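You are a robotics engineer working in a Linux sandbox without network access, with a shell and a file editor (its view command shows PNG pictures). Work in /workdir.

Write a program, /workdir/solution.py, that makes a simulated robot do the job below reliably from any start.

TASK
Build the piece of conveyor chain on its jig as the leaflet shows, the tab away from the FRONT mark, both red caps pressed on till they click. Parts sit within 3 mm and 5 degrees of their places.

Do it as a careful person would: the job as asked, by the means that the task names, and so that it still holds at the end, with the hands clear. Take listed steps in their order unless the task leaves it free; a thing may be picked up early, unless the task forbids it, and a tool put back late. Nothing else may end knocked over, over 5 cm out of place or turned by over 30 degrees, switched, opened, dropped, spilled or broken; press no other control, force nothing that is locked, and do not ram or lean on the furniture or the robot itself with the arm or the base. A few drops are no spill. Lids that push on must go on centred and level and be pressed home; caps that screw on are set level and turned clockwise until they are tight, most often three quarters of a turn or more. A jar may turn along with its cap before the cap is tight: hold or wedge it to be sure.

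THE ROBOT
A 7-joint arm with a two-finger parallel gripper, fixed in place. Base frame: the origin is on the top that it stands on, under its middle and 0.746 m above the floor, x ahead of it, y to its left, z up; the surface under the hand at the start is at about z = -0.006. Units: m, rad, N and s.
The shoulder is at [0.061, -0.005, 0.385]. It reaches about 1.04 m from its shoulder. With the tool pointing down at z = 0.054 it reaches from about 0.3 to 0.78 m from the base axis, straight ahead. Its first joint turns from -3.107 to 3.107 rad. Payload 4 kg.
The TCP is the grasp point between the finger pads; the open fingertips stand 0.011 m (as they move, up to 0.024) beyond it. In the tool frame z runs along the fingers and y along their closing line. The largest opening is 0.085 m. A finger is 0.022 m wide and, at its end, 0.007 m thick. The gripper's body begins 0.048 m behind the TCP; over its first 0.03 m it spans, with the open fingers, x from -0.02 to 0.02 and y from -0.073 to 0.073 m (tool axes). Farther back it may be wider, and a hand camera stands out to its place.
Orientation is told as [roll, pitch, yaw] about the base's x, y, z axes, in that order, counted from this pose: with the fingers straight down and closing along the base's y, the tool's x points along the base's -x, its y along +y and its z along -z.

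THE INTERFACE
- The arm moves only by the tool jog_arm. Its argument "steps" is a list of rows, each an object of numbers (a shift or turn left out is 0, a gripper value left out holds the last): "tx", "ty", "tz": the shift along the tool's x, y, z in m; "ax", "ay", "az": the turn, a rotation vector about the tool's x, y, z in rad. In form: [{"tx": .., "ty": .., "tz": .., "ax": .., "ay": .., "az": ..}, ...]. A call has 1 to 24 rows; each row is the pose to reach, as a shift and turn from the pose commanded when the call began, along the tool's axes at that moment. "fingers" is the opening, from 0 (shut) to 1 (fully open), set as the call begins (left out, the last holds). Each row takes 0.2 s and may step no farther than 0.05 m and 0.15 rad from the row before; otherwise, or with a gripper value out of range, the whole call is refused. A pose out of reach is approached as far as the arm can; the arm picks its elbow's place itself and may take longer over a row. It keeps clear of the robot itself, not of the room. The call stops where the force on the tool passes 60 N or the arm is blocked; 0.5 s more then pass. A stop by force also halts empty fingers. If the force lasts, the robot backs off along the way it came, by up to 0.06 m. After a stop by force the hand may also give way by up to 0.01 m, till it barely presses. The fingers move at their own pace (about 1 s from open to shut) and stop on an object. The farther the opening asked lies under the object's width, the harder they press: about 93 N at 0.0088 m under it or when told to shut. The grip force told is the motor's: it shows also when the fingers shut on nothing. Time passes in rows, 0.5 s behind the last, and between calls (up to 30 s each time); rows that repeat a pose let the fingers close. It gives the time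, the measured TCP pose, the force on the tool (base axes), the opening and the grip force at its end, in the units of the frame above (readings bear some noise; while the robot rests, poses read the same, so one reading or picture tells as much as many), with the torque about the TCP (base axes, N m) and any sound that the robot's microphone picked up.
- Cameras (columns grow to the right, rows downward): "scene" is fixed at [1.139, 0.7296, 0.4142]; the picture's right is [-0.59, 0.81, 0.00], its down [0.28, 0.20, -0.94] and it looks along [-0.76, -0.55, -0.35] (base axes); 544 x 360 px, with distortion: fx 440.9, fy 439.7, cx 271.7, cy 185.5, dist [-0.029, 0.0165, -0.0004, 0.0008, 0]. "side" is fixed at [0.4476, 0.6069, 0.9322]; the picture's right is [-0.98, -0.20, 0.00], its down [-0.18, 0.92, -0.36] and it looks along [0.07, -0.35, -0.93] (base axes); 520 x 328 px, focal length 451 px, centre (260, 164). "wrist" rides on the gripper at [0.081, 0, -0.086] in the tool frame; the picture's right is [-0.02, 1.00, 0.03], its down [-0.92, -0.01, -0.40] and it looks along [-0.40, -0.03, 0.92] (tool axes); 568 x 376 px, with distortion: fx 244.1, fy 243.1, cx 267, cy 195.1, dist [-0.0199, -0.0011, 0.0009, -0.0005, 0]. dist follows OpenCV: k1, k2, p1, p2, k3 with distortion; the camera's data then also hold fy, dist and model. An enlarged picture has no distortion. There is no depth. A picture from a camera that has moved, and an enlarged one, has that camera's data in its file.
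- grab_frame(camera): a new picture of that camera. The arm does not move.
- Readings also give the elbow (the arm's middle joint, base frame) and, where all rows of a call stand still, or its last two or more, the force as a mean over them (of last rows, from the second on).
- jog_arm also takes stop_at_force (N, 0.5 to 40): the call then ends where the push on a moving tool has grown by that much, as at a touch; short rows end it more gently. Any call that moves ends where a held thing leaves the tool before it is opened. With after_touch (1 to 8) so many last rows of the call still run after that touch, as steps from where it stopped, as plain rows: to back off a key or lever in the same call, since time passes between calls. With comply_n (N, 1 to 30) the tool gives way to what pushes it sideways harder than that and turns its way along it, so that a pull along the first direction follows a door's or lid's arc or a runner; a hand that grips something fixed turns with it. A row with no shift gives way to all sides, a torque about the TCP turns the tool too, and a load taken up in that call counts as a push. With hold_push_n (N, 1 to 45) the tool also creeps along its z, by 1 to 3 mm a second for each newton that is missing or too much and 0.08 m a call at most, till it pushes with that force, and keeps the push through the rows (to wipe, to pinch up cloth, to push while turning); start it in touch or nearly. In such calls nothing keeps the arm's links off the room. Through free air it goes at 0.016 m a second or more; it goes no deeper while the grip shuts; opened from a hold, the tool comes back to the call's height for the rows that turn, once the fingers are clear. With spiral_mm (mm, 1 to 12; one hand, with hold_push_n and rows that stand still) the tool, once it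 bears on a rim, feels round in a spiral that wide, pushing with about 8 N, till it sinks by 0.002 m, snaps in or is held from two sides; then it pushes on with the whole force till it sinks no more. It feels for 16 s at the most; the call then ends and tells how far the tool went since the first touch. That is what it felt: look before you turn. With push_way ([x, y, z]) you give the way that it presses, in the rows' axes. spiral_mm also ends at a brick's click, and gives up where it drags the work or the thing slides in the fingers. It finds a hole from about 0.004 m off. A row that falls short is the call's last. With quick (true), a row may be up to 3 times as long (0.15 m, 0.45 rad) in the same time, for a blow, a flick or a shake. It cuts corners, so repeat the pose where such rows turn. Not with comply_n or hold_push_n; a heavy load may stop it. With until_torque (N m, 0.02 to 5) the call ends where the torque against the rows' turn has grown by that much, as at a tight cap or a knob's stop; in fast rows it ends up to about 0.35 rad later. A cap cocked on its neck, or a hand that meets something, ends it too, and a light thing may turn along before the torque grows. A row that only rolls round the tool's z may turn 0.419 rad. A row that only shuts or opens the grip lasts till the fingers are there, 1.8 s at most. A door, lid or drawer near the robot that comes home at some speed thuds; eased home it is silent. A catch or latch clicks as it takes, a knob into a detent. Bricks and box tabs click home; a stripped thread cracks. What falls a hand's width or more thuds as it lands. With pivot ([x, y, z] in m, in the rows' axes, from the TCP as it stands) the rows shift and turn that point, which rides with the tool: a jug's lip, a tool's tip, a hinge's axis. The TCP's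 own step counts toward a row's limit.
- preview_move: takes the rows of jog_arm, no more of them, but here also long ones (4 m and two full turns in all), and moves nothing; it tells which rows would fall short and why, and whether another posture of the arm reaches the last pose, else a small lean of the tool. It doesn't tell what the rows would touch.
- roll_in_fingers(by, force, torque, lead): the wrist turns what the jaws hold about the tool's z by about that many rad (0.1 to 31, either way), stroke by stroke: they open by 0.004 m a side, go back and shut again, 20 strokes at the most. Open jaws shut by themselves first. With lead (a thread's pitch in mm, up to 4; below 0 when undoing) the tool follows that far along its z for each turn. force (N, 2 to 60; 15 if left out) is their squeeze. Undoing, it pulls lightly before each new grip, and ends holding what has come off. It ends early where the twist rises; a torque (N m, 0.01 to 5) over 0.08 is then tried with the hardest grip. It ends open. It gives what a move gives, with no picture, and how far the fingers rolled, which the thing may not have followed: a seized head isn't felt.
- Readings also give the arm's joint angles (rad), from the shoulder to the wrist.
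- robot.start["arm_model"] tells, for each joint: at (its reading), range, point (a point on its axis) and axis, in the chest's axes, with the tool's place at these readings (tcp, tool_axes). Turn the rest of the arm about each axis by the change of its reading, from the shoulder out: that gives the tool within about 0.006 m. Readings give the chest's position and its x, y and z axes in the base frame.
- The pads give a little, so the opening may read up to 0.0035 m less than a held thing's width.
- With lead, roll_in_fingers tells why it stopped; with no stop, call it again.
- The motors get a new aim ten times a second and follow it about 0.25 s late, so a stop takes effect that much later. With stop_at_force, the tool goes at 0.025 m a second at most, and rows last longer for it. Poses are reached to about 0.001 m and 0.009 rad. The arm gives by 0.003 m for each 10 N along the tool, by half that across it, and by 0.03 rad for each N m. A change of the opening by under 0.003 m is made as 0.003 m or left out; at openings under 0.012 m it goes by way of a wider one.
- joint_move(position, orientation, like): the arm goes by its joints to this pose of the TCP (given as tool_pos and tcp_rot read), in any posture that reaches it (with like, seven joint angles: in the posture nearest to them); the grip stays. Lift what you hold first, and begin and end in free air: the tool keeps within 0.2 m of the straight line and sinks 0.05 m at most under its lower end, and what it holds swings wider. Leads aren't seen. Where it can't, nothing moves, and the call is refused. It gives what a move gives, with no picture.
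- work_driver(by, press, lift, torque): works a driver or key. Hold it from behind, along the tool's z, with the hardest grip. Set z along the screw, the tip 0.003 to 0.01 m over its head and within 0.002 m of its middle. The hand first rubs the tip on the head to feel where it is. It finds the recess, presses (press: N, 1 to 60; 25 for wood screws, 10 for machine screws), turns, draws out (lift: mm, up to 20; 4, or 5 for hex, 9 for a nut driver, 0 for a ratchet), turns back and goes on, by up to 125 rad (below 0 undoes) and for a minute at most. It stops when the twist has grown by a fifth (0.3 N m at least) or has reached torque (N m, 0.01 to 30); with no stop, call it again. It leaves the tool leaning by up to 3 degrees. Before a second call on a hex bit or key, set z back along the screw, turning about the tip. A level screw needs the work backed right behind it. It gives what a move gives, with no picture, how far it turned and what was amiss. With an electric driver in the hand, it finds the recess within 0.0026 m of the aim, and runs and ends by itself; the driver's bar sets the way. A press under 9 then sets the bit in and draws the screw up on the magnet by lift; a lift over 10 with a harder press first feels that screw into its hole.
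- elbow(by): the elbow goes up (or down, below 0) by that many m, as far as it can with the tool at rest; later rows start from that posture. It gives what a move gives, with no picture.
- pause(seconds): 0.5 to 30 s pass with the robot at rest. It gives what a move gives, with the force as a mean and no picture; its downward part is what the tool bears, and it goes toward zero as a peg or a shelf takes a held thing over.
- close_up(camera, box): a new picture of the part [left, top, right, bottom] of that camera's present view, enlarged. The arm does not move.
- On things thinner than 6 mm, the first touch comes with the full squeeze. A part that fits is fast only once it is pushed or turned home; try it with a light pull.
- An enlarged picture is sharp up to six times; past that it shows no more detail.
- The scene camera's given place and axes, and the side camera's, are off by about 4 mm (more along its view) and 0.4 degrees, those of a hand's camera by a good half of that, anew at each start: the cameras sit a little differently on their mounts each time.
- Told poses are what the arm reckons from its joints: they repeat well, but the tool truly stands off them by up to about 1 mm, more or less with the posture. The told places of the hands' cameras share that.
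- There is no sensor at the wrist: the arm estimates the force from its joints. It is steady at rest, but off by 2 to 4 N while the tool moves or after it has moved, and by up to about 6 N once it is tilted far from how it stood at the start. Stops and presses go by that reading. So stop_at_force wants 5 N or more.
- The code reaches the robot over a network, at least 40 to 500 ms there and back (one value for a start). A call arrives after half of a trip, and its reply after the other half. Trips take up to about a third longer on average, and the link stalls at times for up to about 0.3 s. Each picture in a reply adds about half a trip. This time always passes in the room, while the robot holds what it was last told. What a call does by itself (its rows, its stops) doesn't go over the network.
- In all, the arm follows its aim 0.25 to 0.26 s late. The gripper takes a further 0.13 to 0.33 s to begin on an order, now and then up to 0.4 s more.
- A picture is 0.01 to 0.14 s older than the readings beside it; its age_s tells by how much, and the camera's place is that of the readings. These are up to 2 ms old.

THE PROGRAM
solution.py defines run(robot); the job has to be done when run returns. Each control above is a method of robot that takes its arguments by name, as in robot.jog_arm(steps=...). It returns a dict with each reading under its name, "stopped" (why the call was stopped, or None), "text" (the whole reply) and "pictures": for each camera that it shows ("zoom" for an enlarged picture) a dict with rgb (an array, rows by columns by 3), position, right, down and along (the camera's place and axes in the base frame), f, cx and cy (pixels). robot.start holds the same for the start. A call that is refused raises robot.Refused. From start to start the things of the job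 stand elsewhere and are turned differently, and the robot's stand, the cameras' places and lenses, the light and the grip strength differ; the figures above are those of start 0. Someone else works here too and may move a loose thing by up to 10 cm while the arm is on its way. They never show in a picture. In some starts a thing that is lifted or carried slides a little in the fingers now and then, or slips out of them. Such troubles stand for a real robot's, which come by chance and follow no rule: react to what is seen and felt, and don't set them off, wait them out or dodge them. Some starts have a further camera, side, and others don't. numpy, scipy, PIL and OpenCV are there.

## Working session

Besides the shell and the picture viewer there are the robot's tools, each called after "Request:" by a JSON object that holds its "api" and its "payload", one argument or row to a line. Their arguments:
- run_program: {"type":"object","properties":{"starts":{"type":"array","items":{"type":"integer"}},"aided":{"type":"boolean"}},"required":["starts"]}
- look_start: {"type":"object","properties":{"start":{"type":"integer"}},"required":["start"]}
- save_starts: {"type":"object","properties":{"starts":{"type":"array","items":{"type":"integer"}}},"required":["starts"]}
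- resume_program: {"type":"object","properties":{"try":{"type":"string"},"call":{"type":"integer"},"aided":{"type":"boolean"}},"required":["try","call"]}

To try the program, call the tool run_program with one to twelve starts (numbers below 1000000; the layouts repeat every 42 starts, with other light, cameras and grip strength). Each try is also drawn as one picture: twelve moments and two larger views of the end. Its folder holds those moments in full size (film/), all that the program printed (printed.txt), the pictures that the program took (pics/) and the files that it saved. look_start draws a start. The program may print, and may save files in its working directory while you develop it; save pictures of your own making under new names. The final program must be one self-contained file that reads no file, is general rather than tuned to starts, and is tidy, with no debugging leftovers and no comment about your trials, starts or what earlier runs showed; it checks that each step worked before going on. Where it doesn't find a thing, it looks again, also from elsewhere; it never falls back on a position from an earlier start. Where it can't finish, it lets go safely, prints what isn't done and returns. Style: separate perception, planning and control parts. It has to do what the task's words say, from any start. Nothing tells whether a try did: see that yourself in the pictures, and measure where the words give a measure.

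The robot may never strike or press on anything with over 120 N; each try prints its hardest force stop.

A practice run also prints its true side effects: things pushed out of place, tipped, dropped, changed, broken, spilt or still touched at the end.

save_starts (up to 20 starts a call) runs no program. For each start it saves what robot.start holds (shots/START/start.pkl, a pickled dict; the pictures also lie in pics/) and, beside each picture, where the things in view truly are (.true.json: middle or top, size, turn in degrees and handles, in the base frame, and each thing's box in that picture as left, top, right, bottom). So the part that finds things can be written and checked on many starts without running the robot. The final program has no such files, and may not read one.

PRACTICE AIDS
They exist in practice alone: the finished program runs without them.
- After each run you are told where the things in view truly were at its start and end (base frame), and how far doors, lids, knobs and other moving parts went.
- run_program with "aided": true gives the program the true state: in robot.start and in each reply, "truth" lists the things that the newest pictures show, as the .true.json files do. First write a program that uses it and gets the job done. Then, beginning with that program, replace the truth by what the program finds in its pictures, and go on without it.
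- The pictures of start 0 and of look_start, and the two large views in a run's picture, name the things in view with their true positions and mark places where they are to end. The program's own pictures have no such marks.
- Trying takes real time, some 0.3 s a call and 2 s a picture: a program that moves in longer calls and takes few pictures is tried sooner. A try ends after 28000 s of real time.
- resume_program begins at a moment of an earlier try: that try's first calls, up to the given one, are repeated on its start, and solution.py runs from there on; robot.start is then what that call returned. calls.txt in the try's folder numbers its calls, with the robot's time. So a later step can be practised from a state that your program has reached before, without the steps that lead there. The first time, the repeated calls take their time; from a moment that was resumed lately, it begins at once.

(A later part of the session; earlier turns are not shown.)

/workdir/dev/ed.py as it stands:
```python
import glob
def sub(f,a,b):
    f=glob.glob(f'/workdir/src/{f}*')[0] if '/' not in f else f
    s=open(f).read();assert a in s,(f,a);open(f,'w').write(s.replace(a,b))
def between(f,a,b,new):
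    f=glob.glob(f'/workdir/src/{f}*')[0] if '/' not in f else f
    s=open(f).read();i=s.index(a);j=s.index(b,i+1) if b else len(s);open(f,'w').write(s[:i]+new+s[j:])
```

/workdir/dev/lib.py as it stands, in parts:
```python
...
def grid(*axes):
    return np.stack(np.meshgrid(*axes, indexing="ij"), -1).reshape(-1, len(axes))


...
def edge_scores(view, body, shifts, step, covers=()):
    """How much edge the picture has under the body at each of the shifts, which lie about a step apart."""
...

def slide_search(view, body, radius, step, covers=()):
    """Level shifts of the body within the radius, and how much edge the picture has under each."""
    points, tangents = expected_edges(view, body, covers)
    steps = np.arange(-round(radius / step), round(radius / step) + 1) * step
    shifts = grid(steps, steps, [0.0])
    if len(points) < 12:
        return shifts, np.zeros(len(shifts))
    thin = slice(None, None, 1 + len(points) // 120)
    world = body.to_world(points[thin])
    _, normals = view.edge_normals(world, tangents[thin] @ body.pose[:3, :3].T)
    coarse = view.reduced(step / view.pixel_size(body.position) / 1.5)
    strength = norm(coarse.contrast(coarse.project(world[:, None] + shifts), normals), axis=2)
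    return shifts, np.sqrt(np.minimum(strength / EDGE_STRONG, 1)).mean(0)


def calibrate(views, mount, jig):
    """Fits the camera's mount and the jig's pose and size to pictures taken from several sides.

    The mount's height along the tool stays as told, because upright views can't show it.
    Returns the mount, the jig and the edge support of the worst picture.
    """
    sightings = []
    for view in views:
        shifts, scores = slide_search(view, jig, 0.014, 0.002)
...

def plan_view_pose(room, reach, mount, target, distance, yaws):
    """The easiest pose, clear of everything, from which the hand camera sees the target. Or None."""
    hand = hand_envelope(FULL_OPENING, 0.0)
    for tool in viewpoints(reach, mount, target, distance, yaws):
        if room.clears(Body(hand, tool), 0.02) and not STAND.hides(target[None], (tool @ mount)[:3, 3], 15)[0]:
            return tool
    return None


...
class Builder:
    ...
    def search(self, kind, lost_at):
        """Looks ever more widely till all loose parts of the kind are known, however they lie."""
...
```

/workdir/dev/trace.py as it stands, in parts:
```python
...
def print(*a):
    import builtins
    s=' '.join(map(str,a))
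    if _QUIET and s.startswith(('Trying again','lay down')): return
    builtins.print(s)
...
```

Request:
{"api": "run_program", "payload": {
  "starts": [8,9,13,17,19,42,43,44,45,46]
}}

```text
start 8: the program ran to its end; ended at 0 s after 0 calls; force stops 0; side effects: none; picture: runs/017_start8/film.png
truly, at the start (base frame, m): pin link middle [0.438, 0.082, 0.02], turned -152.0 degrees; bush link middle [0.26, 0.033, 0.008], turned -1.0 degrees; inner link plate middle [0.707, 0.036, 0.011], turned 0.0 degrees; bush link middle [0.259, 0.239, 0.008], turned -143.0 degrees; inner link plate middle [0.716, 0.098, 0.011], turned 179.0 degrees; chain roller middle [0.351, 0.213, 0.004], turned -165.0 degrees; chain roller middle [0.513, 0.066, 0.004], turned -54.0 degrees; chain roller middle [0.588, 0.055, 0.004], turned -122.0 degrees; chain roller middle [0.538, 0.28, 0.004], turned 5.0 degrees; tab plate middle [0.774, 0.252, 0.005], turned -138.0 degrees; pin cap middle [0.46, -0.041, 0.002], turned -81.0 degrees; pin cap middle [0.511, -0.029, 0.002], turned 29.0 degrees; link plate rest middle [0.714, 0.101, 0.001], turned -1.0 degrees
truly, at the end (base frame, m): pin link middle [0.438, 0.082, 0.02], turned -152.0 degrees; bush link middle [0.26, 0.033, 0.008], turned -1.0 degrees; inner link plate middle [0.707, 0.036, 0.011], turned 0.0 degrees; bush link middle [0.259, 0.239, 0.008], turned -143.0 degrees; inner link plate middle [0.716, 0.098, 0.011], turned 179.0 degrees; chain roller middle [0.351, 0.213, 0.004], turned -165.0 degrees; chain roller middle [0.513, 0.066, 0.004], turned -54.0 degrees; chain roller middle [0.588, 0.055, 0.004], turned -122.0 degrees; chain roller middle [0.538, 0.28, 0.004], turned 5.0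 degrees; tab plate middle [0.774, 0.252, 0.005], turned -138.0 degrees; pin cap middle [0.46, -0.041, 0.002], turned -81.0 degrees; pin cap middle [0.511, -0.029, 0.002], turned 29.0 degrees; link plate rest middle [0.714, 0.101, 0.001], turned -1.0 degrees
Traceback (most recent call last):
  File "solution.py", line 1976, in run
    try: _run(robot)
         ~~~~^^^^^^^
  File "solution.py", line 1882, in run
    scene = next(filter(None, (measure_jig(arm, jig) for jig in seek_jig(arm))), None)
  File "solution.py", line 1882, in <genexpr>
    scene = next(filter(None, (measure_jig(arm, jig) for jig in seek_jig(arm))), None)
                                                                ~~~~~~~~^^^^^
  File "solution.py", line 1516, in seek_jig
    hint = guess_work_centre(View(arm.robot.start["pictures"]["scene"]))
           ^^^^^^^^^^^^^^^^^
NameError: name 'guess_work_centre' is not defined

real 0 s

start 9: the program ran to its end; ended at 0 s after 0 calls; force stops 0; side effects: none; picture: runs/017_start9/film.png
truly, at the start (base frame, m): pin link middle [0.708, 0.315, 0.024], turned 14.0 degrees; bush link middle [0.623, 0.424, 0.012], turned 26.0 degrees; inner link plate middle [0.246, 0.366, 0.015], turned -2.0 degrees; bush link middle [0.703, 0.225, 0.012], turned -140.0 degrees; inner link plate middle [0.239, 0.316, 0.015], turned -4.0 degrees; chain roller middle [0.397, 0.168, 0.007], turned -42.0 degrees; chain roller middle [0.395, 0.466, 0.007], turned -147.0 degrees; chain roller middle [0.565, 0.124, 0.007], turned 23.0 degrees; chain roller middle [0.495, 0.179, 0.007], turned -55.0 degrees; tab plate middle [0.13, 0.379, 0.009], turned -62.0 degrees; pin cap middle [0.562, 0.469, 0.005], turned -173.0 degrees; pin cap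 middle [0.436, 0.423, 0.005], turned 163.0 degrees; link plate rest middle [0.243, 0.307, 0.004], turned -180.0 degrees
truly, at the end (base frame, m): pin link middle [0.708, 0.315, 0.024], turned 14.0 degrees; bush link middle [0.623, 0.424, 0.012], turned 26.0 degrees; inner link plate middle [0.246, 0.366, 0.015], turned -2.0 degrees; bush link middle [0.703, 0.225, 0.012], turned -140.0 degrees; inner link plate middle [0.239, 0.316, 0.015], turned -4.0 degrees; chain roller middle [0.397, 0.168, 0.007], turned -42.0 degrees; chain roller middle [0.395, 0.466, 0.007], turned -147.0 degrees; chain roller middle [0.565, 0.124, 0.007], turned 23.0 degrees; chain roller middle [0.495, 0.179, 0.007], turned -55.0 degrees; tab plate middle [0.13, 0.379, 0.009], turned -62.0 degrees; pin cap middle [0.562, 0.469, 0.005], turned -173.0 degrees; pin cap middle [0.436, 0.423, 0.005], turned 163.0 degrees; link plate rest middle [0.243, 0.307, 0.004], turned -180.0 degrees
Traceback (most recent call last):
  File "solution.py", line 1976, in run
    try: _run(robot)
         ~~~~^^^^^^^
  File "solution.py", line 1882, in run
    scene = next(filter(None, (measure_jig(arm, jig) for jig in seek_jig(arm))), None)
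  File "solution.py", line 1882, in <genexpr>
    scene = next(filter(None, (measure_jig(arm, jig) for jig in seek_jig(arm))), None)
                                                                ~~~~~~~~^^^^^
  File "solution.py", line 1516, in seek_jig
    hint = guess_work_centre(View(arm.robot.start["pictures"]["scene"]))
           ^^^^^^^^^^^^^^^^^
NameError: name 'guess_work_centre' is not defined

real 0 s

start 13: the program ran to its end; ended at 0 s after 0 calls; force stops 0; side effects: none; picture: runs/017_start13/film.png
truly, at the start (base frame, m): pin link middle [0.167, 0.749, 0.026], turned -175.0 degrees; bush link middle [0.327, 0.662, 0.014], turned -88.0 degrees; inner link plate middle [-0.123, 0.484, 0.018], turned 71.0 degrees; bush link middle [0.456, 0.546, 0.014], turned -129.0 degrees; inner link plate middle [-0.072, 0.447, 0.018], turned -128.0 degrees; chain roller middle [0.286, 0.551, 0.01], turned -130.0 degrees; chain roller middle [0.191, 0.636, 0.01], turned 114.0 degrees; chain roller middle [0.018, 0.487, 0.01], turned 124.0 degrees; chain roller middle [0.236, 0.451, 0.01], turned 44.0 degrees; tab plate middle [0.093, 0.433, 0.029], turned -119.0 degrees; pin cap middle [0.118, 0.56, 0.008], turned 92.0 degrees; pin cap middle [-0.014, 0.554, 0.008], turned 77.0 degrees; leaflet middle [0.332, 0.266, 0.128], turned -134.0 degrees
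truly, at the end (base frame, m): pin link middle [0.167, 0.749, 0.026], turned -175.0 degrees; bush link middle [0.327, 0.662, 0.014], turned -88.0 degrees; inner link plate middle [-0.123, 0.484, 0.018], turned 71.0 degrees; bush link middle [0.456, 0.546, 0.014], turned -129.0 degrees; inner link plate middle [-0.072, 0.447, 0.018], turned -128.0 degrees; chain roller middle [0.286, 0.551, 0.01], turned -130.0 degrees; chain roller middle [0.191, 0.636, 0.01], turned 114.0 degrees; chain roller middle [0.018, 0.487, 0.01], turned 124.0 degrees; chain roller middle [0.236, 0.451, 0.01], turned 44.0 degrees; tab plate middle [0.093, 0.433, 0.029], turned -119.0 degrees; pin cap middle [0.118, 0.56, 0.008], turned 92.0 degrees; pin cap middle [-0.014, 0.554, 0.008], turned 77.0 degrees; leaflet middle [0.332, 0.266, 0.128], turned -134.0 degrees
Traceback (most recent call last):
  File "solution.py", line 1976, in run
    try: _run(robot)
         ~~~~^^^^^^^
  File "solution.py", line 1882, in run
    scene = next(filter(None, (measure_jig(arm, jig) for jig in seek_jig(arm))), None)
  File "solution.py", line 1882, in <genexpr>
    scene = next(filter(None, (measure_jig(arm, jig) for jig in seek_jig(arm))), None)
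                                                                ~~~~~~~~^^^^^
  File "solution.py", line 1516, in seek_jig
    hint = guess_work_centre(View(arm.robot.start["pictures"]["scene"]))
           ^^^^^^^^^^^^^^^^^
NameError: name 'guess_work_centre' is not defined

real 0 s

start 17: the program ran to its end; ended at 0 s after 0 calls; force stops 0; side effects: none; picture: runs/017_start17/film.png
truly, at the start (base frame, m): pin link middle [0.614, -0.01, 0.022], turned -114.0 degrees; bush link middle [0.741, 0.04, 0.011], turned -130.0 degrees; inner link plate middle [0.33, 0.026, 0.014], turned -18.0 degrees; bush link middle [0.802, -0.184, 0.011], turned 18.0 degrees; inner link plate middle [0.304, -0.022, 0.014], turned -14.0 degrees; chain roller middle [0.492, 0.052, 0.007], turned 80.0 degrees; chain roller middle [0.718, -0.038, 0.007], turned 32.0 degrees; chain roller middle [0.374, -0.186, 0.007], turned 95.0 degrees; chain roller middle [0.429, -0.039, 0.007], turned 71.0 degrees; tab plate middle [0.302, -0.231, 0.008], turned -161.0 degrees; pin cap middle [0.537, -0.017, 0.005], turned 45.0 degrees; pin cap middle [0.551, 0.03, 0.005], turned -83.0 degrees; leaflet middle [0.503, -0.395, 0.124], turned -176.0 degrees; link plate rest middle [0.299, -0.027, 0.005], turned 153.0 degrees
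truly, at the end (base frame, m): pin link middle [0.614, -0.01, 0.022], turned -114.0 degrees; bush link middle [0.741, 0.04, 0.011], turned -130.0 degrees; inner link plate middle [0.33, 0.026, 0.014], turned -18.0 degrees; bush link middle [0.802, -0.184, 0.011], turned 18.0 degrees; inner link plate middle [0.304, -0.022, 0.014], turned -14.0 degrees; chain roller middle [0.492, 0.052, 0.007], turned 80.0 degrees; chain roller middle [0.718, -0.038, 0.007], turned 32.0 degrees; chain roller middle [0.374, -0.186, 0.007], turned 95.0 degrees; chain roller middle [0.429, -0.039, 0.007], turned 71.0 degrees; tab plate middle [0.302, -0.231, 0.008], turned -161.0 degrees; pin cap middle [0.537, -0.017, 0.005], turned 45.0 degrees; pin cap middle [0.551, 0.03, 0.005], turned -83.0 degrees; leaflet middle [0.503, -0.395, 0.124], turned -176.0 degrees; link plate rest middle [0.299, -0.027, 0.005], turned 153.0 degrees
Traceback (most recent call last):
  File "solution.py", line 1976, in run
    try: _run(robot)
         ~~~~^^^^^^^
  File "solution.py", line 1882, in run
    scene = next(filter(None, (measure_jig(arm, jig) for jig in seek_jig(arm))), None)
  File "solution.py", line 1882, in <genexpr>
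    scene = next(filter(None, (measure_jig(arm, jig) for jig in seek_jig(arm))), None)
                                                                ~~~~~~~~^^^^^
  File "solution.py", line 1516, in seek_jig
    hint = guess_work_centre(View(arm.robot.start["pictures"]["scene"]))
           ^^^^^^^^^^^^^^^^^
NameError: name 'guess_work_centre' is not defined

real 0 s

start 19: the program ran to its end; ended at 0 s after 0 calls; force stops 0; side effects: none; picture: runs/017_start19/film.png
truly, at the start (base frame, m): pin link middle [0.317, 0.369, 0.018], turned -71.0 degrees; bush link middle [0.284, 0.197, 0.007], turned -145.0 degrees; inner link plate middle [0.379, 0.555, 0.011], turned -102.0 degrees; bush link middle [0.357, 0.07, 0.007], turned 51.0 degrees; inner link plate middle [0.317, 0.572, 0.011], turned 98.0 degrees; chain roller middle [0.406, 0.306, 0.002], turned 176.0 degrees; chain roller middle [0.175, 0.589, 0.002], turned 103.0 degrees; chain roller middle [0.344, 0.476, 0.002], turned -66.0 degrees; chain roller middle [0.321, 0.267, 0.002], turned 93.0 degrees; tab plate middle [0.47, 0.592, 0.004], turned -119.0 degrees; pin cap middle [0.422, 0.425, 0.001], turned -169.0 degrees; pin cap middle [0.422, 0.479, 0.001], turned 4.0 degrees
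truly, at the end (base frame, m): pin link middle [0.317, 0.369, 0.018], turned -71.0 degrees; bush link middle [0.284, 0.197, 0.007], turned -145.0 degrees; inner link plate middle [0.379, 0.555, 0.011], turned -102.0 degrees; bush link middle [0.357, 0.07, 0.007], turned 51.0 degrees; inner link plate middle [0.317, 0.572, 0.011], turned 98.0 degrees; chain roller middle [0.406, 0.306, 0.002], turned 176.0 degrees; chain roller middle [0.175, 0.589, 0.002], turned 103.0 degrees; chain roller middle [0.344, 0.476, 0.002], turned -66.0 degrees; chain roller middle [0.321, 0.267, 0.002], turned 93.0 degrees; tab plate middle [0.47, 0.592, 0.004], turned -119.0 degrees; pin cap middle [0.422, 0.425, 0.001], turned -169.0 degrees; pin cap middle [0.422, 0.479, 0.001], turned 4.0 degrees
Traceback (most recent call last):
  File "solution.py", line 1976, in run
    try: _run(robot)
         ~~~~^^^^^^^
  File "solution.py", line 1882, in run
    scene = next(filter(None, (measure_jig(arm, jig) for jig in seek_jig(arm))), None)
  File "solution.py", line 1882, in <genexpr>
    scene = next(filter(None, (measure_jig(arm, jig) for jig in seek_jig(arm))), None)
                                                                ~~~~~~~~^^^^^
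  File "solution.py", line 1516, in seek_jig
    hint = guess_work_centre(View(arm.robot.start["pictures"]["scene"]))
           ^^^^^^^^^^^^^^^^^
NameError: name 'guess_work_centre' is not defined

real 0 s

start 42: the program ran to its end; ended at 0 s after 0 calls; force stops 0; side effects: none; picture: runs/017_start42/film.png
truly, at the start (base frame, m): pin link middle [0.743, 0.2, 0.021], turned -159.0 degrees; bush link middle [0.743, 0.328, 0.009], turned 51.0 degrees; inner link plate middle [0.256, 0.378, 0.012], turned 169.0 degrees; bush link middle [0.631, 0.298, 0.009], turned 57.0 degrees; inner link plate middle [0.242, 0.317, 0.012], turned -29.0 degrees; chain roller middle [0.325, 0.451, 0.005], turned 121.0 degrees; chain roller middle [0.453, 0.185, 0.005], turned -78.0 degrees; chain roller middle [0.583, 0.459, 0.005], turned 146.0 degrees; chain roller middle [0.378, 0.162, 0.005], turned 40.0 degrees; tab plate middle [0.562, 0.193, 0.006], turned 29.0 degrees; pin cap middle [0.534, 0.323, 0.003], turned -174.0 degrees; pin cap middle [0.476, 0.424, 0.003], turned 123.0 degrees; leaflet middle [0.428, -0.008, 0.124], turned -174.0 degrees
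truly, at the end (base frame, m): pin link middle [0.743, 0.2, 0.021], turned -159.0 degrees; bush link middle [0.743, 0.328, 0.009], turned 51.0 degrees; inner link plate middle [0.256, 0.378, 0.012], turned 169.0 degrees; bush link middle [0.631, 0.298, 0.009], turned 57.0 degrees; inner link plate middle [0.242, 0.317, 0.012], turned -29.0 degrees; chain roller middle [0.325, 0.451, 0.005], turned 121.0 degrees; chain roller middle [0.453, 0.185, 0.005], turned -78.0 degrees; chain roller middle [0.583, 0.459, 0.005], turned 146.0 degrees; chain roller middle [0.378, 0.162, 0.005], turned 40.0 degrees; tab plate middle [0.562, 0.193, 0.006], turned 29.0 degrees; pin cap middle [0.534, 0.323, 0.003], turned -174.0 degrees; pin cap middle [0.476, 0.424, 0.003], turned 123.0 degrees; leaflet middle [0.428, -0.008, 0.124], turned -174.0 degrees
Traceback (most recent call last):
  File "solution.py", line 1976, in run
    try: _run(robot)
         ~~~~^^^^^^^
  File "solution.py", line 1882, in run
    scene = next(filter(None, (measure_jig(arm, jig) for jig in seek_jig(arm))), None)
  File "solution.py", line 1882, in <genexpr>
    scene = next(filter(None, (measure_jig(arm, jig) for jig in seek_jig(arm))), None)
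                                                                ~~~~~~~~^^^^^
  File "solution.py", line 1516, in seek_jig
    hint = guess_work_centre(View(arm.robot.start["pictures"]["scene"]))
           ^^^^^^^^^^^^^^^^^
NameError: name 'guess_work_centre' is not defined

real 0 s

start 43: the program ran to its end; ended at 0 s after 0 calls; force stops 0; side effects: none; picture: runs/017_start43/film.png
truly, at the start (base frame, m): pin link middle [0.756, -0.193, 0.026], turned -107.0 degrees; bush link middle [0.635, -0.288, 0.015], turned 70.0 degrees; inner link plate middle [0.473, 0.235, 0.018], turned 127.0 degrees; bush link middle [0.569, -0.223, 0.015], turned -27.0 degrees; inner link plate middle [0.424, 0.207, 0.018], turned 106.0 degrees; chain roller middle [0.736, -0.075, 0.01], turned 14.0 degrees; chain roller middle [0.622, 0.045, 0.01], turned 117.0 degrees; chain roller middle [0.557, 0.093, 0.01], turned 171.0 degrees; chain roller middle [0.815, -0.055, 0.01], turned 31.0 degrees; tab plate middle [0.677, 0.095, 0.012], turned 57.0 degrees; pin cap middle [0.779, 0.005, 0.008], turned 44.0 degrees; pin cap middle [0.625, 0.164, 0.008], turned 67.0 degrees; link plate rest middle [0.417, 0.206, 0.008], turned 116.0 degrees
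truly, at the end (base frame, m): pin link middle [0.756, -0.193, 0.026], turned -107.0 degrees; bush link middle [0.635, -0.288, 0.015], turned 70.0 degrees; inner link plate middle [0.473, 0.235, 0.018], turned 127.0 degrees; bush link middle [0.569, -0.223, 0.015], turned -27.0 degrees; inner link plate middle [0.424, 0.207, 0.018], turned 106.0 degrees; chain roller middle [0.736, -0.075, 0.01], turned 14.0 degrees; chain roller middle [0.622, 0.045, 0.01], turned 117.0 degrees; chain roller middle [0.557, 0.093, 0.01], turned 171.0 degrees; chain roller middle [0.815, -0.055, 0.01], turned 31.0 degrees; tab plate middle [0.677, 0.095, 0.012], turned 57.0 degrees; pin cap middle [0.779, 0.005, 0.008], turned 44.0 degrees; pin cap middle [0.625, 0.164, 0.008], turned 67.0 degrees; link plate rest middle [0.417, 0.206, 0.008], turned 116.0 degrees
Traceback (most recent call last):
  File "solution.py", line 1976, in run
    try: _run(robot)
         ~~~~^^^^^^^
  File "solution.py", line 1882, in run
    scene = next(filter(None, (measure_jig(arm, jig) for jig in seek_jig(arm))), None)
  File "solution.py", line 1882, in <genexpr>
    scene = next(filter(None, (measure_jig(arm, jig) for jig in seek_jig(arm))), None)
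                                                                ~~~~~~~~^^^^^
  File "solution.py", line 1516, in seek_jig
    hint = guess_work_centre(View(arm.robot.start["pictures"]["scene"]))
           ^^^^^^^^^^^^^^^^^
NameError: name 'guess_work_centre' is not defined

real 0 s

start 44: the program ran to its end; ended at 0 s after 0 calls; force stops 0; side effects: none; picture: runs/017_start44/film.png
truly, at the start (base frame, m): pin link middle [0.327, 0.153, 0.024], turned -65.0 degrees; bush link middle [0.45, 0.285, 0.012], turned -100.0 degrees; inner link plate middle [0.701, 0.382, 0.016], turned 70.0 degrees; bush link middle [0.325, 0.035, 0.012], turned 144.0 degrees; inner link plate middle [0.642, 0.401, 0.016], turned 93.0 degrees; chain roller middle [0.165, 0.148, 0.008], turned 155.0 degrees; chain roller middle [0.594, 0.168, 0.008], turned 22.0 degrees; chain roller middle [0.525, 0.125, 0.008], turned -109.0 degrees; chain roller middle [0.386, 0.197, 0.008], turned -35.0 degrees; tab plate middle [0.658, 0.315, 0.01], turned 146.0 degrees; pin cap middle [0.63, 0.25, 0.006], turned -23.0 degrees; pin cap middle [0.572, 0.096, 0.006], turned -79.0 degrees
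truly, at the end (base frame, m): pin link middle [0.327, 0.153, 0.024], turned -65.0 degrees; bush link middle [0.45, 0.285, 0.012], turned -100.0 degrees; inner link plate middle [0.701, 0.382, 0.016], turned 70.0 degrees; bush link middle [0.325, 0.035, 0.012], turned 144.0 degrees; inner link plate middle [0.642, 0.401, 0.016], turned 93.0 degrees; chain roller middle [0.165, 0.148, 0.008], turned 155.0 degrees; chain roller middle [0.594, 0.168, 0.008], turned 22.0 degrees; chain roller middle [0.525, 0.125, 0.008], turned -109.0 degrees; chain roller middle [0.386, 0.197, 0.008], turned -35.0 degrees; tab plate middle [0.658, 0.315, 0.01], turned 146.0 degrees; pin cap middle [0.63, 0.25, 0.006], turned -23.0 degrees; pin cap middle [0.572, 0.096, 0.006], turned -79.0 degrees
Traceback (most recent call last):
  File "solution.py", line 1976, in run
    try: _run(robot)
         ~~~~^^^^^^^
  File "solution.py", line 1882, in run
    scene = next(filter(None, (measure_jig(arm, jig) for jig in seek_jig(arm))), None)
  File "solution.py", line 1882, in <genexpr>
    scene = next(filter(None, (measure_jig(arm, jig) for jig in seek_jig(arm))), None)
                                                                ~~~~~~~~^^^^^
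  File "solution.py", line 1516, in seek_jig
    hint = guess_work_centre(View(arm.robot.start["pictures"]["scene"]))
           ^^^^^^^^^^^^^^^^^
NameError: name 'guess_work_centre' is not defined

real 0 s

start 45: the program ran to its end; ended at 0 s after 0 calls; force stops 0; side effects: none; picture: runs/017_start45/film.png
truly, at the start (base frame, m): pin link middle [0.636, 0.264, 0.017], turned -113.0 degrees; bush link middle [0.547, 0.167, 0.006], turned 127.0 degrees; inner link plate middle [0.189, 0.344, 0.01], turned 15.0 degrees; bush link middle [0.617, 0.408, 0.006], turned -97.0 degrees; inner link plate middle [0.204, 0.292, 0.01], turned 175.0 degrees; chain roller middle [0.275, 0.169, 0.002], turned 169.0 degrees; chain roller middle [0.736, 0.252, 0.002], turned 124.0 degrees; chain roller middle [0.428, 0.196, 0.002], turned -113.0 degrees; chain roller middle [0.369, 0.401, 0.002], turned 37.0 degrees; tab plate middle [0.244, 0.495, 0.003], turned 42.0 degrees; pin cap middle [0.535, 0.447, 0.0], turned -173.0 degrees; pin cap middle [0.432, 0.459, 0.0], turned -178.0 degrees; leaflet middle [0.458, -0.021, 0.134], turned -179.0 degrees
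truly, at the end (base frame, m): pin link middle [0.636, 0.264, 0.017], turned -113.0 degrees; bush link middle [0.547, 0.167, 0.006], turned 127.0 degrees; inner link plate middle [0.189, 0.344, 0.01], turned 15.0 degrees; bush link middle [0.617, 0.408, 0.006], turned -97.0 degrees; inner link plate middle [0.204, 0.292, 0.01], turned 175.0 degrees; chain roller middle [0.275, 0.169, 0.002], turned 169.0 degrees; chain roller middle [0.736, 0.252, 0.002], turned 124.0 degrees; chain roller middle [0.428, 0.196, 0.002], turned -113.0 degrees; chain roller middle [0.369, 0.401, 0.002], turned 37.0 degrees; tab plate middle [0.244, 0.495, 0.003], turned 42.0 degrees; pin cap middle [0.535, 0.447, 0.0], turned -173.0 degrees; pin cap middle [0.432, 0.459, 0.0], turned -178.0 degrees; leaflet middle [0.458, -0.021, 0.134], turned -179.0 degrees
Traceback (most recent call last):
  File "solution.py", line 1976, in run
    try: _run(robot)
         ~~~~^^^^^^^
  File "solution.py", line 1882, in run
    scene = next(filter(None, (measure_jig(arm, jig) for jig in seek_jig(arm))), None)
  File "solution.py", line 1882, in <genexpr>
    scene = next(filter(None, (measure_jig(arm, jig) for jig in seek_jig(arm))), None)
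                                                                ~~~~~~~~^^^^^
  File "solution.py", line 1516, in seek_jig
    hint = guess_work_centre(View(arm.robot.start["pictures"]["scene"]))
           ^^^^^^^^^^^^^^^^^
NameError: name 'guess_work_centre' is not defined

real 0 s

start 46: the program ran to its end; ended at 0 s after 0 calls; force stops 0; side effects: none; picture: runs/017_start46/film.png
truly, at the start (base frame, m): pin link middle [0.345, 0.162, 0.024], turned 6.0 degrees; bush link middle [0.51, 0.017, 0.013], turned 170.0 degrees; inner link plate middle [0.716, 0.225, 0.016], turned 23.0 degrees; bush link middle [0.394, -0.03, 0.013], turned 132.0 degrees; inner link plate middle [0.683, 0.283, 0.016], turned 31.0 degrees; chain roller middle [0.486, 0.336, 0.009], turned -49.0 degrees; chain roller middle [0.443, 0.24, 0.009], turned -136.0 degrees; chain roller middle [0.63, 0.147, 0.009], turned -6.0 degrees; chain roller middle [0.706, 0.069, 0.009], turned -41.0 degrees; tab plate middle [0.708, 0.358, 0.016], turned 10.0 degrees; pin cap middle [0.416, 0.022, 0.007], turned 58.0 degrees; pin cap middle [0.566, 0.139, 0.007], turned 73.0 degrees
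truly, at the end (base frame, m): pin link middle [0.345, 0.162, 0.024], turned 6.0 degrees; bush link middle [0.51, 0.017, 0.013], turned 170.0 degrees; inner link plate middle [0.716, 0.225, 0.016], turned 23.0 degrees; bush link middle [0.394, -0.03, 0.013], turned 132.0 degrees; inner link plate middle [0.683, 0.283, 0.016], turned 31.0 degrees; chain roller middle [0.486, 0.336, 0.009], turned -49.0 degrees; chain roller middle [0.443, 0.24, 0.009], turned -136.0 degrees; chain roller middle [0.63, 0.147, 0.009], turned -6.0 degrees; chain roller middle [0.706, 0.069, 0.009], turned -41.0 degrees; tab plate middle [0.708, 0.358, 0.016], turned 10.0 degrees; pin cap middle [0.416, 0.022, 0.007], turned 58.0 degrees; pin cap middle [0.566, 0.139, 0.007], turned 73.0 degrees
Traceback (most recent call last):
  File "solution.py", line 1976, in run
    try: _run(robot)
         ~~~~^^^^^^^
  File "solution.py", line 1882, in run
    scene = next(filter(None, (measure_jig(arm, jig) for jig in seek_jig(arm))), None)
  File "solution.py", line 1882, in <genexpr>
    scene = next(filter(None, (measure_jig(arm, jig) for jig in seek_jig(arm))), None)
                                                                ~~~~~~~~^^^^^
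  File "solution.py", line 1516, in seek_jig
    hint = guess_work_centre(View(arm.robot.start["pictures"]["scene"]))
           ^^^^^^^^^^^^^^^^^
NameError: name 'guess_work_centre' is not defined

real 0 s
```

```bash
cd /workdir/dev; python3 - <<'EOF'
from ed import *
old=open('/tmp/src_v1/30_view.py').read();s=open('/workdir/src/30_view.py').read().rstrip('\n')
s+='''


def slide_search(view, body, radius, step, covers=()):
    """Level shifts of the body within the radius, and their edge scores."""
    steps = np.arange(-round(radius / step), round(radius / step) + 1) * step
    shifts = grid(steps, steps, [0.0])
    return shifts, edge_scores(view, body, shifts, step, covers)


'''+old[old.index('def plan_view'):]
open('/workdir/src/30_view.py','w').write(s)
between('35','def slide_search','def calibrate','')
EOF
cat > lint.py <<'EOF'
import ast,symtable,builtins,collections,sys,re
src=open(sys.argv[1]).read();top=symtable.symtable(src,'s','exec')
defined={s.get_name() for s in top.get_symbols() if s.is_assigned() or s.is_imported() or s.is_namespace()}|set(dir(builtins))
def walk(t):
    for s in t.get_symbols():
        if s.is_global() and s.is_referenced() and s.get_name() not in defined: print('UNDEFINED',s.get_name(),'in',t.get_name())
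    for c in t.get_children(): walk(c)
walk(top)
lib=open('/workdir/dev/lib.py').read();tree=ast.parse(lib)
for n,c in collections.Counter(x.name for x in tree.body if hasattr(x,'name')).items():
    if c>1: print('DUPLICATE',n)
names=[x.name for x in ast.walk(tree) if isinstance(x,(ast.FunctionDef,ast.ClassDef))]+re.findall(r'^([A-Z_]+) =',lib,re.M)
for n in names:
    if len(re.findall(r'\b'+n+r'\b',lib))<2 and n not in('run','__init__'): print('UNUSED',n)
attrs=set(names)|{x.attr for x in ast.walk(tree) if isinstance(x,ast.Attribute) and isinstance(x.ctx,ast.Store)}|{x.id for x in ast.walk(tree) if isinstance(x,ast.Name) and isinstance(x.ctx,ast.Store)}
for x in ast.walk(tree):
    if isinstance(x,ast.Attribute) and ast.unparse(x.value).split('.')[-1] in('self','arm','scene','hold','view','part','body','room','reach','grasp','seat','kind') and x.attr not in attrs: print('ATTR?',ast.unparse(x))
for k,l in enumerate(lib.split('\n')):
    if len(l)>120: print('LONG',k+1,l.strip()[:60])
EOF
cd ..; sed -i 's/python3 -c .*/python3 dev\/lint.py solution.py/' build.sh; ./build.sh dev/trace.py dev/drop.py; diff <(grep -ho "^ *def [a-z_]*" /tmp/src_v1/*.py | sort) <(grep -ho "^ *def [a-z_]*" src/*.py | sort) | grep "^<"
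```

```text
LONG 703 return np.concatenate([2 * state] + [softened(s.errors(body,
LONG 913 return fit_edges(views, body, freedom(6, 6, 10, 15, 15, 15),
LONG 1096 found.append(Part(kind, body, np.mean([merit_of(v, m, body, 
LONG 1189 return self.shoulder + self.upper_arm * (cosine * way + np.s
```

Request:
{"api": "run_program", "payload": {
  "starts": [8,9,13,17,19,42,43,44]
}}

```text
start 8: the program ran to its end; ended at 1001 s after 390 calls; force stops 0; side effects: none; picture: runs/018_start8/film.png
truly, at the start (base frame, m): pin link middle [0.438, 0.082, 0.02], turned -152.0 degrees; bush link middle [0.26, 0.033, 0.008], turned -1.0 degrees; inner link plate middle [0.707, 0.036, 0.011], turned 0.0 degrees; bush link middle [0.259, 0.239, 0.008], turned -143.0 degrees; inner link plate middle [0.716, 0.098, 0.011], turned 179.0 degrees; chain roller middle [0.351, 0.213, 0.004], turned -165.0 degrees; chain roller middle [0.513, 0.066, 0.004], turned -54.0 degrees; chain roller middle [0.588, 0.055, 0.004], turned -122.0 degrees; chain roller middle [0.538, 0.28, 0.004], turned 5.0 degrees; tab plate middle [0.774, 0.252, 0.005], turned -138.0 degrees; pin cap middle [0.46, -0.041, 0.002], turned -81.0 degrees; pin cap middle [0.511, -0.029, 0.002], turned 29.0 degrees; link plate rest middle [0.714, 0.101, 0.001], turned -1.0 degrees
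truly, at the end (base frame, m): 
Stopped because the fingers can't get at the inner plate. Not fitted: inner plate, inner plate, tab plate, cap, cap.
real 1741 s

start 9: the program ran to its end; ended at 2114 s after 662 calls; force stops 0; side effects: none; picture: runs/018_start9/film.png
truly, at the start (base frame, m): pin link middle [0.708, 0.315, 0.024], turned 14.0 degrees; bush link middle [0.623, 0.424, 0.012], turned 26.0 degrees; inner link plate middle [0.246, 0.366, 0.015], turned -2.0 degrees; bush link middle [0.703, 0.225, 0.012], turned -140.0 degrees; inner link plate middle [0.239, 0.316, 0.015], turned -4.0 degrees; chain roller middle [0.397, 0.168, 0.007], turned -42.0 degrees; chain roller middle [0.395, 0.466, 0.007], turned -147.0 degrees; chain roller middle [0.565, 0.124, 0.007], turned 23.0 degrees; chain roller middle [0.495, 0.179, 0.007], turned -55.0 degrees; tab plate middle [0.13, 0.379, 0.009], turned -62.0 degrees; pin cap middle [0.562, 0.469, 0.005], turned -173.0 degrees; pin cap middle [0.436, 0.423, 0.005], turned 163.0 degrees; link plate rest middle [0.243, 0.307, 0.004], turned -180.0 degrees
truly, at the end (base frame, m): pin link middle [0.482, 0.271, 0.048], turned -1.0 degrees; bush link middle [0.535, 0.269, 0.044], turned -1.0 degrees; inner link plate middle [0.428, 0.272, 0.057], turned -1.0 degrees; bush link middle [0.428, 0.272, 0.044], turned 179.0 degrees; inner link plate middle [0.535, 0.269, 0.057], turned -1.0 degrees; chain roller middle [0.509, 0.27, 0.044], turned -43.0 degrees; chain roller middle [0.401, 0.272, 0.044], turned -149.0 degrees; chain roller middle [0.455, 0.271, 0.044], turned 52.0 degrees; chain roller middle [0.562, 0.268, 0.044], turned -56.0 degrees; tab plate middle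 [0.481, 0.266, 0.072], turned 179.0 degrees; pin cap middle [0.455, 0.271, 0.073], turned -154.0 degrees; pin cap middle [0.508, 0.27, 0.073], turned -165.0 degrees; link plate rest middle [0.243, 0.307, 0.004], turned -180.0 degrees; leaflet middle [0.381, -0.025, 0.132], turned -179.0 degrees
The chain is built.
real 4399 s

start 13: the program ran to its end; ended at 540 s after 163 calls; force stops 0; side effects: none; picture: runs/018_start13/film.png
truly, at the start (base frame, m): pin link middle [0.167, 0.749, 0.026], turned -175.0 degrees; bush link middle [0.327, 0.662, 0.014], turned -88.0 degrees; inner link plate middle [-0.123, 0.484, 0.018], turned 71.0 degrees; bush link middle [0.456, 0.546, 0.014], turned -129.0 degrees; inner link plate middle [-0.072, 0.447, 0.018], turned -128.0 degrees; chain roller middle [0.286, 0.551, 0.01], turned -130.0 degrees; chain roller middle [0.191, 0.636, 0.01], turned 114.0 degrees; chain roller middle [0.018, 0.487, 0.01], turned 124.0 degrees; chain roller middle [0.236, 0.451, 0.01], turned 44.0 degrees; tab plate middle [0.093, 0.433, 0.029], turned -119.0 degrees; pin cap middle [0.118, 0.56, 0.008], turned 92.0 degrees; pin cap middle [-0.014, 0.554, 0.008], turned 77.0 degrees; leaflet middle [0.332, 0.266, 0.128], turned -134.0 degrees
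truly, at the end (base frame, m): pin link middle [0.168, 0.531, 0.049], turned -140.0 degrees; bush link middle [0.207, 0.564, 0.045], turned -140.0 degrees; inner link plate middle [-0.123, 0.484, 0.018], turned 71.0 degrees; bush link middle [0.376, 0.545, 0.011], turned 0.0 degrees; inner link plate middle [-0.072, 0.447, 0.018], turned -128.0 degrees; chain roller middle [0.286, 0.551, 0.01], turned -130.0 degrees; chain roller middle [0.191, 0.636, 0.01], turned 114.0 degrees; chain roller middle [0.018, 0.487, 0.01], turned 124.0 degrees; chain roller middle [0.236, 0.451, 0.01], turned 44.0 degrees; tab plate middle [0.093, 0.433, 0.029], turned -119.0 degrees; pin cap middle [0.118, 0.56, 0.008], turned 92.0 degrees; pin cap middle [-0.014, 0.554, 0.008], turned 77.0 degrees; link plate rest middle [-0.071, 0.444, 0.007], turned -122.0 degrees
Stopped because no loose bush link is to be seen. Not fitted: bush link, roller, roller, roller, roller, inner plate, inner plate, tab plate, cap, cap.
real 1999 s

start 17: the program ran to its end; ended at 898 s after 190 calls; force stops 0; side effects: none; picture: runs/018_start17/film.png
truly, at the start (base frame, m): pin link middle [0.614, -0.01, 0.022], turned -114.0 degrees; bush link middle [0.741, 0.04, 0.011], turned -130.0 degrees; inner link plate middle [0.33, 0.026, 0.014], turned -18.0 degrees; bush link middle [0.802, -0.184, 0.011], turned 18.0 degrees; inner link plate middle [0.304, -0.022, 0.014], turned -14.0 degrees; chain roller middle [0.492, 0.052, 0.007], turned 80.0 degrees; chain roller middle [0.718, -0.038, 0.007], turned 32.0 degrees; chain roller middle [0.374, -0.186, 0.007], turned 95.0 degrees; chain roller middle [0.429, -0.039, 0.007], turned 71.0 degrees; tab plate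 middle [0.302, -0.231, 0.008], turned -161.0 degrees; pin cap middle [0.537, -0.017, 0.005], turned 45.0 degrees; pin cap middle [0.551, 0.03, 0.005], turned -83.0 degrees; leaflet middle [0.503, -0.395, 0.124], turned -176.0 degrees; link plate rest middle [0.299, -0.027, 0.005], turned 153.0 degrees
truly, at the end (base frame, m): pin link middle [0.532, -0.097, 0.043], turned -177.0 degrees; bush link middle [0.58, -0.095, 0.04], turned -177.0 degrees; inner link plate middle [0.33, 0.026, 0.014], turned -18.0 degrees; bush link middle [0.498, -0.134, 0.018], turned -44.0 degrees; inner link plate middle [0.304, -0.022, 0.014], turned -14.0 degrees; chain roller middle [0.492, 0.052, 0.007], turned 80.0 degrees; chain roller middle [0.718, -0.038, 0.007], turned 32.0 degrees; chain roller middle [0.374, -0.186, 0.007], turned 95.0 degrees; chain roller middle [0.429, -0.039, 0.007], turned 71.0 degrees; tab plate middle [0.302, -0.231, 0.008], turned -161.0 degrees; pin cap middle [0.537, -0.017, 0.005], turned 45.0 degrees; pin cap middle [0.551, 0.03, 0.005], turned -83.0 degrees; leaflet middle [0.503, -0.395, 0.124], turned -176.0 degrees; link plate rest middle [0.299, -0.027, 0.005], turned 153.0 degrees
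Stopped because the fingers can't get at the bush link. Not fitted: bush link, roller, roller, roller, roller, inner plate, inner plate, tab plate, cap, cap.
real 2194 s

start 19: the program ran to its end; ended at 3154 s after 692 calls; force stops 0; side effects: none; picture: runs/018_start19/film.png
truly, at the start (base frame, m): pin link middle [0.317, 0.369, 0.018], turned -71.0 degrees; bush link middle [0.284, 0.197, 0.007], turned -145.0 degrees; inner link plate middle [0.379, 0.555, 0.011], turned -102.0 degrees; bush link middle [0.357, 0.07, 0.007], turned 51.0 degrees; inner link plate middle [0.317, 0.572, 0.011], turned 98.0 degrees; chain roller middle [0.406, 0.306, 0.002], turned 176.0 degrees; chain roller middle [0.175, 0.589, 0.002], turned 103.0 degrees; chain roller middle [0.344, 0.476, 0.002], turned -66.0 degrees; chain roller middle [0.321, 0.267, 0.002], turned 93.0 degrees; tab plate middle [0.47, 0.592, 0.004], turned -119.0 degrees; pin cap middle [0.422, 0.425, 0.001], turned -169.0 degrees; pin cap middle [0.422, 0.479, 0.001], turned 4.0 degrees
truly, at the end (base frame, m): pin link middle [0.23, 0.414, 0.04], turned -96.0 degrees; bush link middle [0.225, 0.365, 0.036], turned -96.0 degrees; inner link plate middle [0.379, 0.555, 0.011], turned -102.0 degrees; bush link middle [0.339, 0.378, 0.004], turned 45.0 degrees; inner link plate middle [0.317, 0.572, 0.011], turned 98.0 degrees; chain roller middle [0.406, 0.306, 0.002], turned 176.0 degrees; chain roller middle [0.175, 0.589, 0.002], turned 103.0 degrees; chain roller middle [0.344, 0.476, 0.002], turned -66.0 degrees; chain roller middle [0.321, 0.267, 0.002], turned 93.0 degrees; tab plate middle [0.47, 0.592, 0.004], turned -119.0 degrees; pin cap middle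 [0.422, 0.425, 0.001], turned -169.0 degrees; pin cap middle [0.422, 0.479, 0.001], turned 4.0 degrees; leaflet middle [-0.061, 0.537, 0.125], turned 79.0 degrees; link plate rest middle [0.315, 0.573, 0.001], turned 74.0 degrees
Stopped because no loose bush link is to be seen. Not fitted: bush link, roller, roller, roller, roller, inner plate, inner plate, tab plate, cap, cap.
real 7006 s

start 42: the program ran to its end; ended at 1072 s after 280 calls; force stops 0; side effects: none; picture: runs/018_start42/film.png
truly, at the start (base frame, m): pin link middle [0.743, 0.2, 0.021], turned -159.0 degrees; bush link middle [0.743, 0.328, 0.009], turned 51.0 degrees; inner link plate middle [0.256, 0.378, 0.012], turned 169.0 degrees; bush link middle [0.631, 0.298, 0.009], turned 57.0 degrees; inner link plate middle [0.242, 0.317, 0.012], turned -29.0 degrees; chain roller middle [0.325, 0.451, 0.005], turned 121.0 degrees; chain roller middle [0.453, 0.185, 0.005], turned -78.0 degrees; chain roller middle [0.583, 0.459, 0.005], turned 146.0 degrees; chain roller middle [0.378, 0.162, 0.005], turned 40.0 degrees; tab plate middle [0.562, 0.193, 0.006], turned 29.0 degrees; pin cap middle [0.534, 0.323, 0.003], turned -174.0 degrees; pin cap middle [0.476, 0.424, 0.003], turned 123.0 degrees; leaflet middle [0.428, -0.008, 0.124], turned -174.0 degrees
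truly, at the end (base frame, m): pin link middle [0.472, 0.264, 0.043], turned 178.0 degrees; bush link middle [0.524, 0.262, 0.04], turned -2.0 degrees; inner link plate middle [0.256, 0.378, 0.012], turned 169.0 degrees; bush link middle [0.53, 0.36, 0.006], turned 3.0 degrees; inner link plate middle [0.242, 0.317, 0.012], turned -29.0 degrees; chain roller middle [0.325, 0.451, 0.005], turned 121.0 degrees; chain roller middle [0.453, 0.185, 0.005], turned -78.0 degrees; chain roller middle [0.583, 0.459, 0.005], turned 146.0 degrees; chain roller middle [0.378, 0.162, 0.005], turned 40.0 degrees; tab plate middle [0.562, 0.193, 0.006], turned 29.0 degrees; pin cap middle [0.519, 0.409, 0.003], turned -125.0 degrees; pin cap middle [0.476, 0.424, 0.003], turned 123.0 degrees; link plate rest middle [0.235, 0.315, 0.002], turned 160.0 degrees; leaflet middle [0.428, -0.008, 0.124], turned -174.0 degrees
Stopped because no loose bush link is to be seen. Not fitted: bush link, roller, roller, roller, roller, inner plate, inner plate, tab plate, cap, cap.
real 3007 s

start 43: the program ran to its end; ended at 3019 s after 1051 calls; force stops 0; side effects: none; picture: runs/018_start43/film.png
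truly, at the start (base frame, m): pin link middle [0.756, -0.193, 0.026], turned -107.0 degrees; bush link middle [0.635, -0.288, 0.015], turned 70.0 degrees; inner link plate middle [0.473, 0.235, 0.018], turned 127.0 degrees; bush link middle [0.569, -0.223, 0.015], turned -27.0 degrees; inner link plate middle [0.424, 0.207, 0.018], turned 106.0 degrees; chain roller middle [0.736, -0.075, 0.01], turned 14.0 degrees; chain roller middle [0.622, 0.045, 0.01], turned 117.0 degrees; chain roller middle [0.557, 0.093, 0.01], turned 171.0 degrees; chain roller middle [0.815, -0.055, 0.01], turned 31.0 degrees; tab plate middle [0.677, 0.095, 0.012], turned 57.0 degrees; pin cap middle [0.779, 0.005, 0.008], turned 44.0 degrees; pin cap middle [0.625, 0.164, 0.008], turned 67.0 degrees; link plate rest middle [0.417, 0.206, 0.008], turned 116.0 degrees
truly, at the end (base frame, m): pin link middle [0.542, -0.049, 0.049], turned -42.0 degrees; bush link middle [0.504, -0.015, 0.045], turned 138.0 degrees; inner link plate middle [0.503, -0.015, 0.058], turned 138.0 degrees; bush link middle [0.58, -0.083, 0.045], turned -42.0 degrees; inner link plate middle [0.58, -0.083, 0.058], turned -42.0 degrees; chain roller middle [0.599, -0.1, 0.045], turned 1.0 degrees; chain roller middle [0.484, 0.003, 0.045], turned -124.0 degrees; chain roller middle [0.561, -0.065, 0.045], turned -14.0 degrees; chain roller middle [0.523, -0.032, 0.045], turned 6.0 degrees; tab plate middle [0.539, -0.052, 0.072], turned 139.0 degrees; pin cap middle [0.531, 0.122, 0.008], turned 100.0 degrees; pin cap middle [0.561, -0.066, 0.073], turned 60.0 degrees; link plate rest middle [0.416, 0.206, 0.008], turned 116.0 degrees; leaflet middle [0.338, -0.243, 0.143], turned 134.0 degrees
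Stopped because the cap jams on its way down. Not fitted: cap.
real 4992 s

start 44: the program ran to its end; ended at 1078 s after 461 calls; force stops 0; side effects: none; picture: runs/018_start44/film.png
truly, at the start (base frame, m): pin link middle [0.327, 0.153, 0.024], turned -65.0 degrees; bush link middle [0.45, 0.285, 0.012], turned -100.0 degrees; inner link plate middle [0.701, 0.382, 0.016], turned 70.0 degrees; bush link middle [0.325, 0.035, 0.012], turned 144.0 degrees; inner link plate middle [0.642, 0.401, 0.016], turned 93.0 degrees; chain roller middle [0.165, 0.148, 0.008], turned 155.0 degrees; chain roller middle [0.594, 0.168, 0.008], turned 22.0 degrees; chain roller middle [0.525, 0.125, 0.008], turned -109.0 degrees; chain roller middle [0.386, 0.197, 0.008], turned -35.0 degrees; tab plate middle [0.658, 0.315, 0.01], turned 146.0 degrees; pin cap middle [0.63, 0.25, 0.006], turned -23.0 degrees; pin cap middle [0.572, 0.096, 0.006], turned -79.0 degrees
truly, at the end (base frame, m): pin link middle [0.476, 0.211, 0.045], turned -132.0 degrees; bush link middle [0.443, 0.174, 0.042], turned 48.0 degrees; inner link plate middle [0.509, 0.247, 0.054], turned 48.0 degrees; bush link middle [0.509, 0.248, 0.042], turned -132.0 degrees; inner link plate middle [0.443, 0.174, 0.054], turned 47.0 degrees; chain roller middle [0.526, 0.266, 0.042], turned 145.0 degrees; chain roller middle [0.493, 0.23, 0.042], turned 41.0 degrees; chain roller middle [0.46, 0.192, 0.042], turned -155.0 degrees; chain roller middle [0.426, 0.156, 0.042], turned -46.0 degrees; tab plate middle [0.472, 0.214, 0.068], turned 48.0 degrees; pin cap middle [0.493, 0.229, 0.069], turned -64.0 degrees; pin cap middle [0.459, 0.193, 0.069], turned -60.0 degrees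; link plate rest middle [0.639, 0.402, 0.006], turned 68.0 degrees; leaflet middle [0.294, 0.461, 0.134], turned 42.0 degrees
The chain is built.
real 1809 s
```

```bash
cd /workdir; cat > dev/summ.py <<'EOF'
import glob,re,sys,itertools
for f in sorted(glob.glob('/workdir/runs/'+sys.argv[1]+'*/trace.txt')):
    print('##',f.split('/')[-2]);blocks=re.split(r'^== ',open(f).read(),flags=re.M)[1:]
    for b in blocks:
        L=b.split('\n');out=[]
        if 'RECOVER' not in b and 'LAY DOWN' not in b: continue
        for l in L[1:]:
            l=l.strip()
            if l.startswith('DROP'): out.append('DROP'+l[8:].replace('.0','').replace(' ',''))
            elif l.startswith('RECOVER') and 'purpose' not in l: out.append('!'+re.sub(r'the |bush link|pin link|roller|inner plate|tab plate|cap|fingers','',l.split(': ',1)[1]).strip()[:14])
            elif l.startswith('pregrasp'): pre=l.split()[1]
            elif l.startswith('grasp'): out.append('g'+re.search(r'lean (\d+)',l)[1]+'s'*('SKEW' in l)+pre)
            elif l.startswith('LAY'): out.append('lay')
            elif l.startswith('NUDGE'): out.append('nudge')
            elif l.startswith('strewn'): out.append('3v')
            elif l.startswith('in '): out.append('in')
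        out=[k+('x%d'%n if (n:=len(list(g)))>1 else '') for k,g in itertools.groupby(out)]
        print(' ',L[0].split('  ')[0],':',' '.join(out[:22]),'...'*(len(out)>22))
EOF
python3 dev/summ.py 018
```

```text
## 018_start13
  bush link 50 : g0#17 DROP[-100,92,87] 3vx4 
## 018_start17
  bush link 50 : g25#17 DROP[7,14,98] 3v !is no longer w 3v !can't get atx14 
## 018_start19
  bush link -50 : g0#11 DROP[-205,-74,62] g0#15 in 
  bush link 50 : g0#21 DROP[39,-5,100] 3vx9 g15#44 lay !is no longer w 3vx9 !is no longer w 3vx20 
## 018_start42
  pin link 0 : !is no longer w g0#8 DROP[-8,0,90] 3vx3 g20#18 lay 3v g25#23 in 
  bush link -50 : g0#29 DROP[-64,-5,100] 3vx4 g10#46 in 
## 018_start43
  roller -75 : g0#23 DROP[-75,-0,96] 3vx4 g0#42 in 
  roller -25 : 3vx3 g0#61 DROP[51,-80,80] 3vx5 g0#82 in 
  roller 25 : g10#92 DROP[25,0,96] 3vx2 g0#99 in 
  inner plate 50 : g0#125 DROP[50,0,88] 3v g0#131 in 
  cap -25 : g0#143 DROP[-22,-7,101] 3vx2 g5#150 lay g61#154 in 
  cap 25 : g5#160 DROP[20,-6,101] 3v g10#169 lay 3v g18#174 lay g0#179 lay 3vx4 g37#192 !arm did not ge lay g10#197 lay !is no longer wx2 3vx2 g0#210 lay !is no longer w 3vx2 ...
## 018_start44
  bush link -50 : g0#12 DROP[-41,7,101] 3v g14#18 in 
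  bush link 50 : !is no longer w g15#27 in 
  roller -25 : g0#39 DROP[-29,-51,96] g0#43 in 
  roller 75 : g20#55 !can't be made  lay g0#60 in 
  inner plate 50 : g15#73 DROP[61,-3,86] 3vx3 g17#83 in 
  tab plate 0 : g0#89 DROP[12,-1,98] g0#93 in 
## 018_start8
  bush link -50 : g0#11 DROP[-77,15,93] !is no longer w g0#18 in 
  roller -75 : g0#31 DROP[-7,-52,84] g0#35 in 
  roller -25 : g0#41 !slipped out of g34#45 in 
  roller 25 : g0#52 DROP[56,69,83] 3v g24#57 in 
  roller 75 : g0#63 DROP[90,-35,76] g0#67 in 
  inner plate -50 : g0#73 DROP[-27,-5,87] !can't get atx15 
## 018_start9
  pin link 0 : g5#5 DROP[-4,-1,89] 3vx3 g0#16 in 
  bush link 50 : g0#28 DROP[-16,10,98] 3vx4 !is no longer w 3vx6 g5#72 lay g0#77 in 
  roller -25 : g0#93 DROP[-25,-0,96] 3v g1#99 in 
  tab plate 0 : g0#129 DROP[11,0,96] g0#133 in 
  cap 25 : g0#145 DROP[-65,-175,36] g31#149 lay g0#153 in 
```

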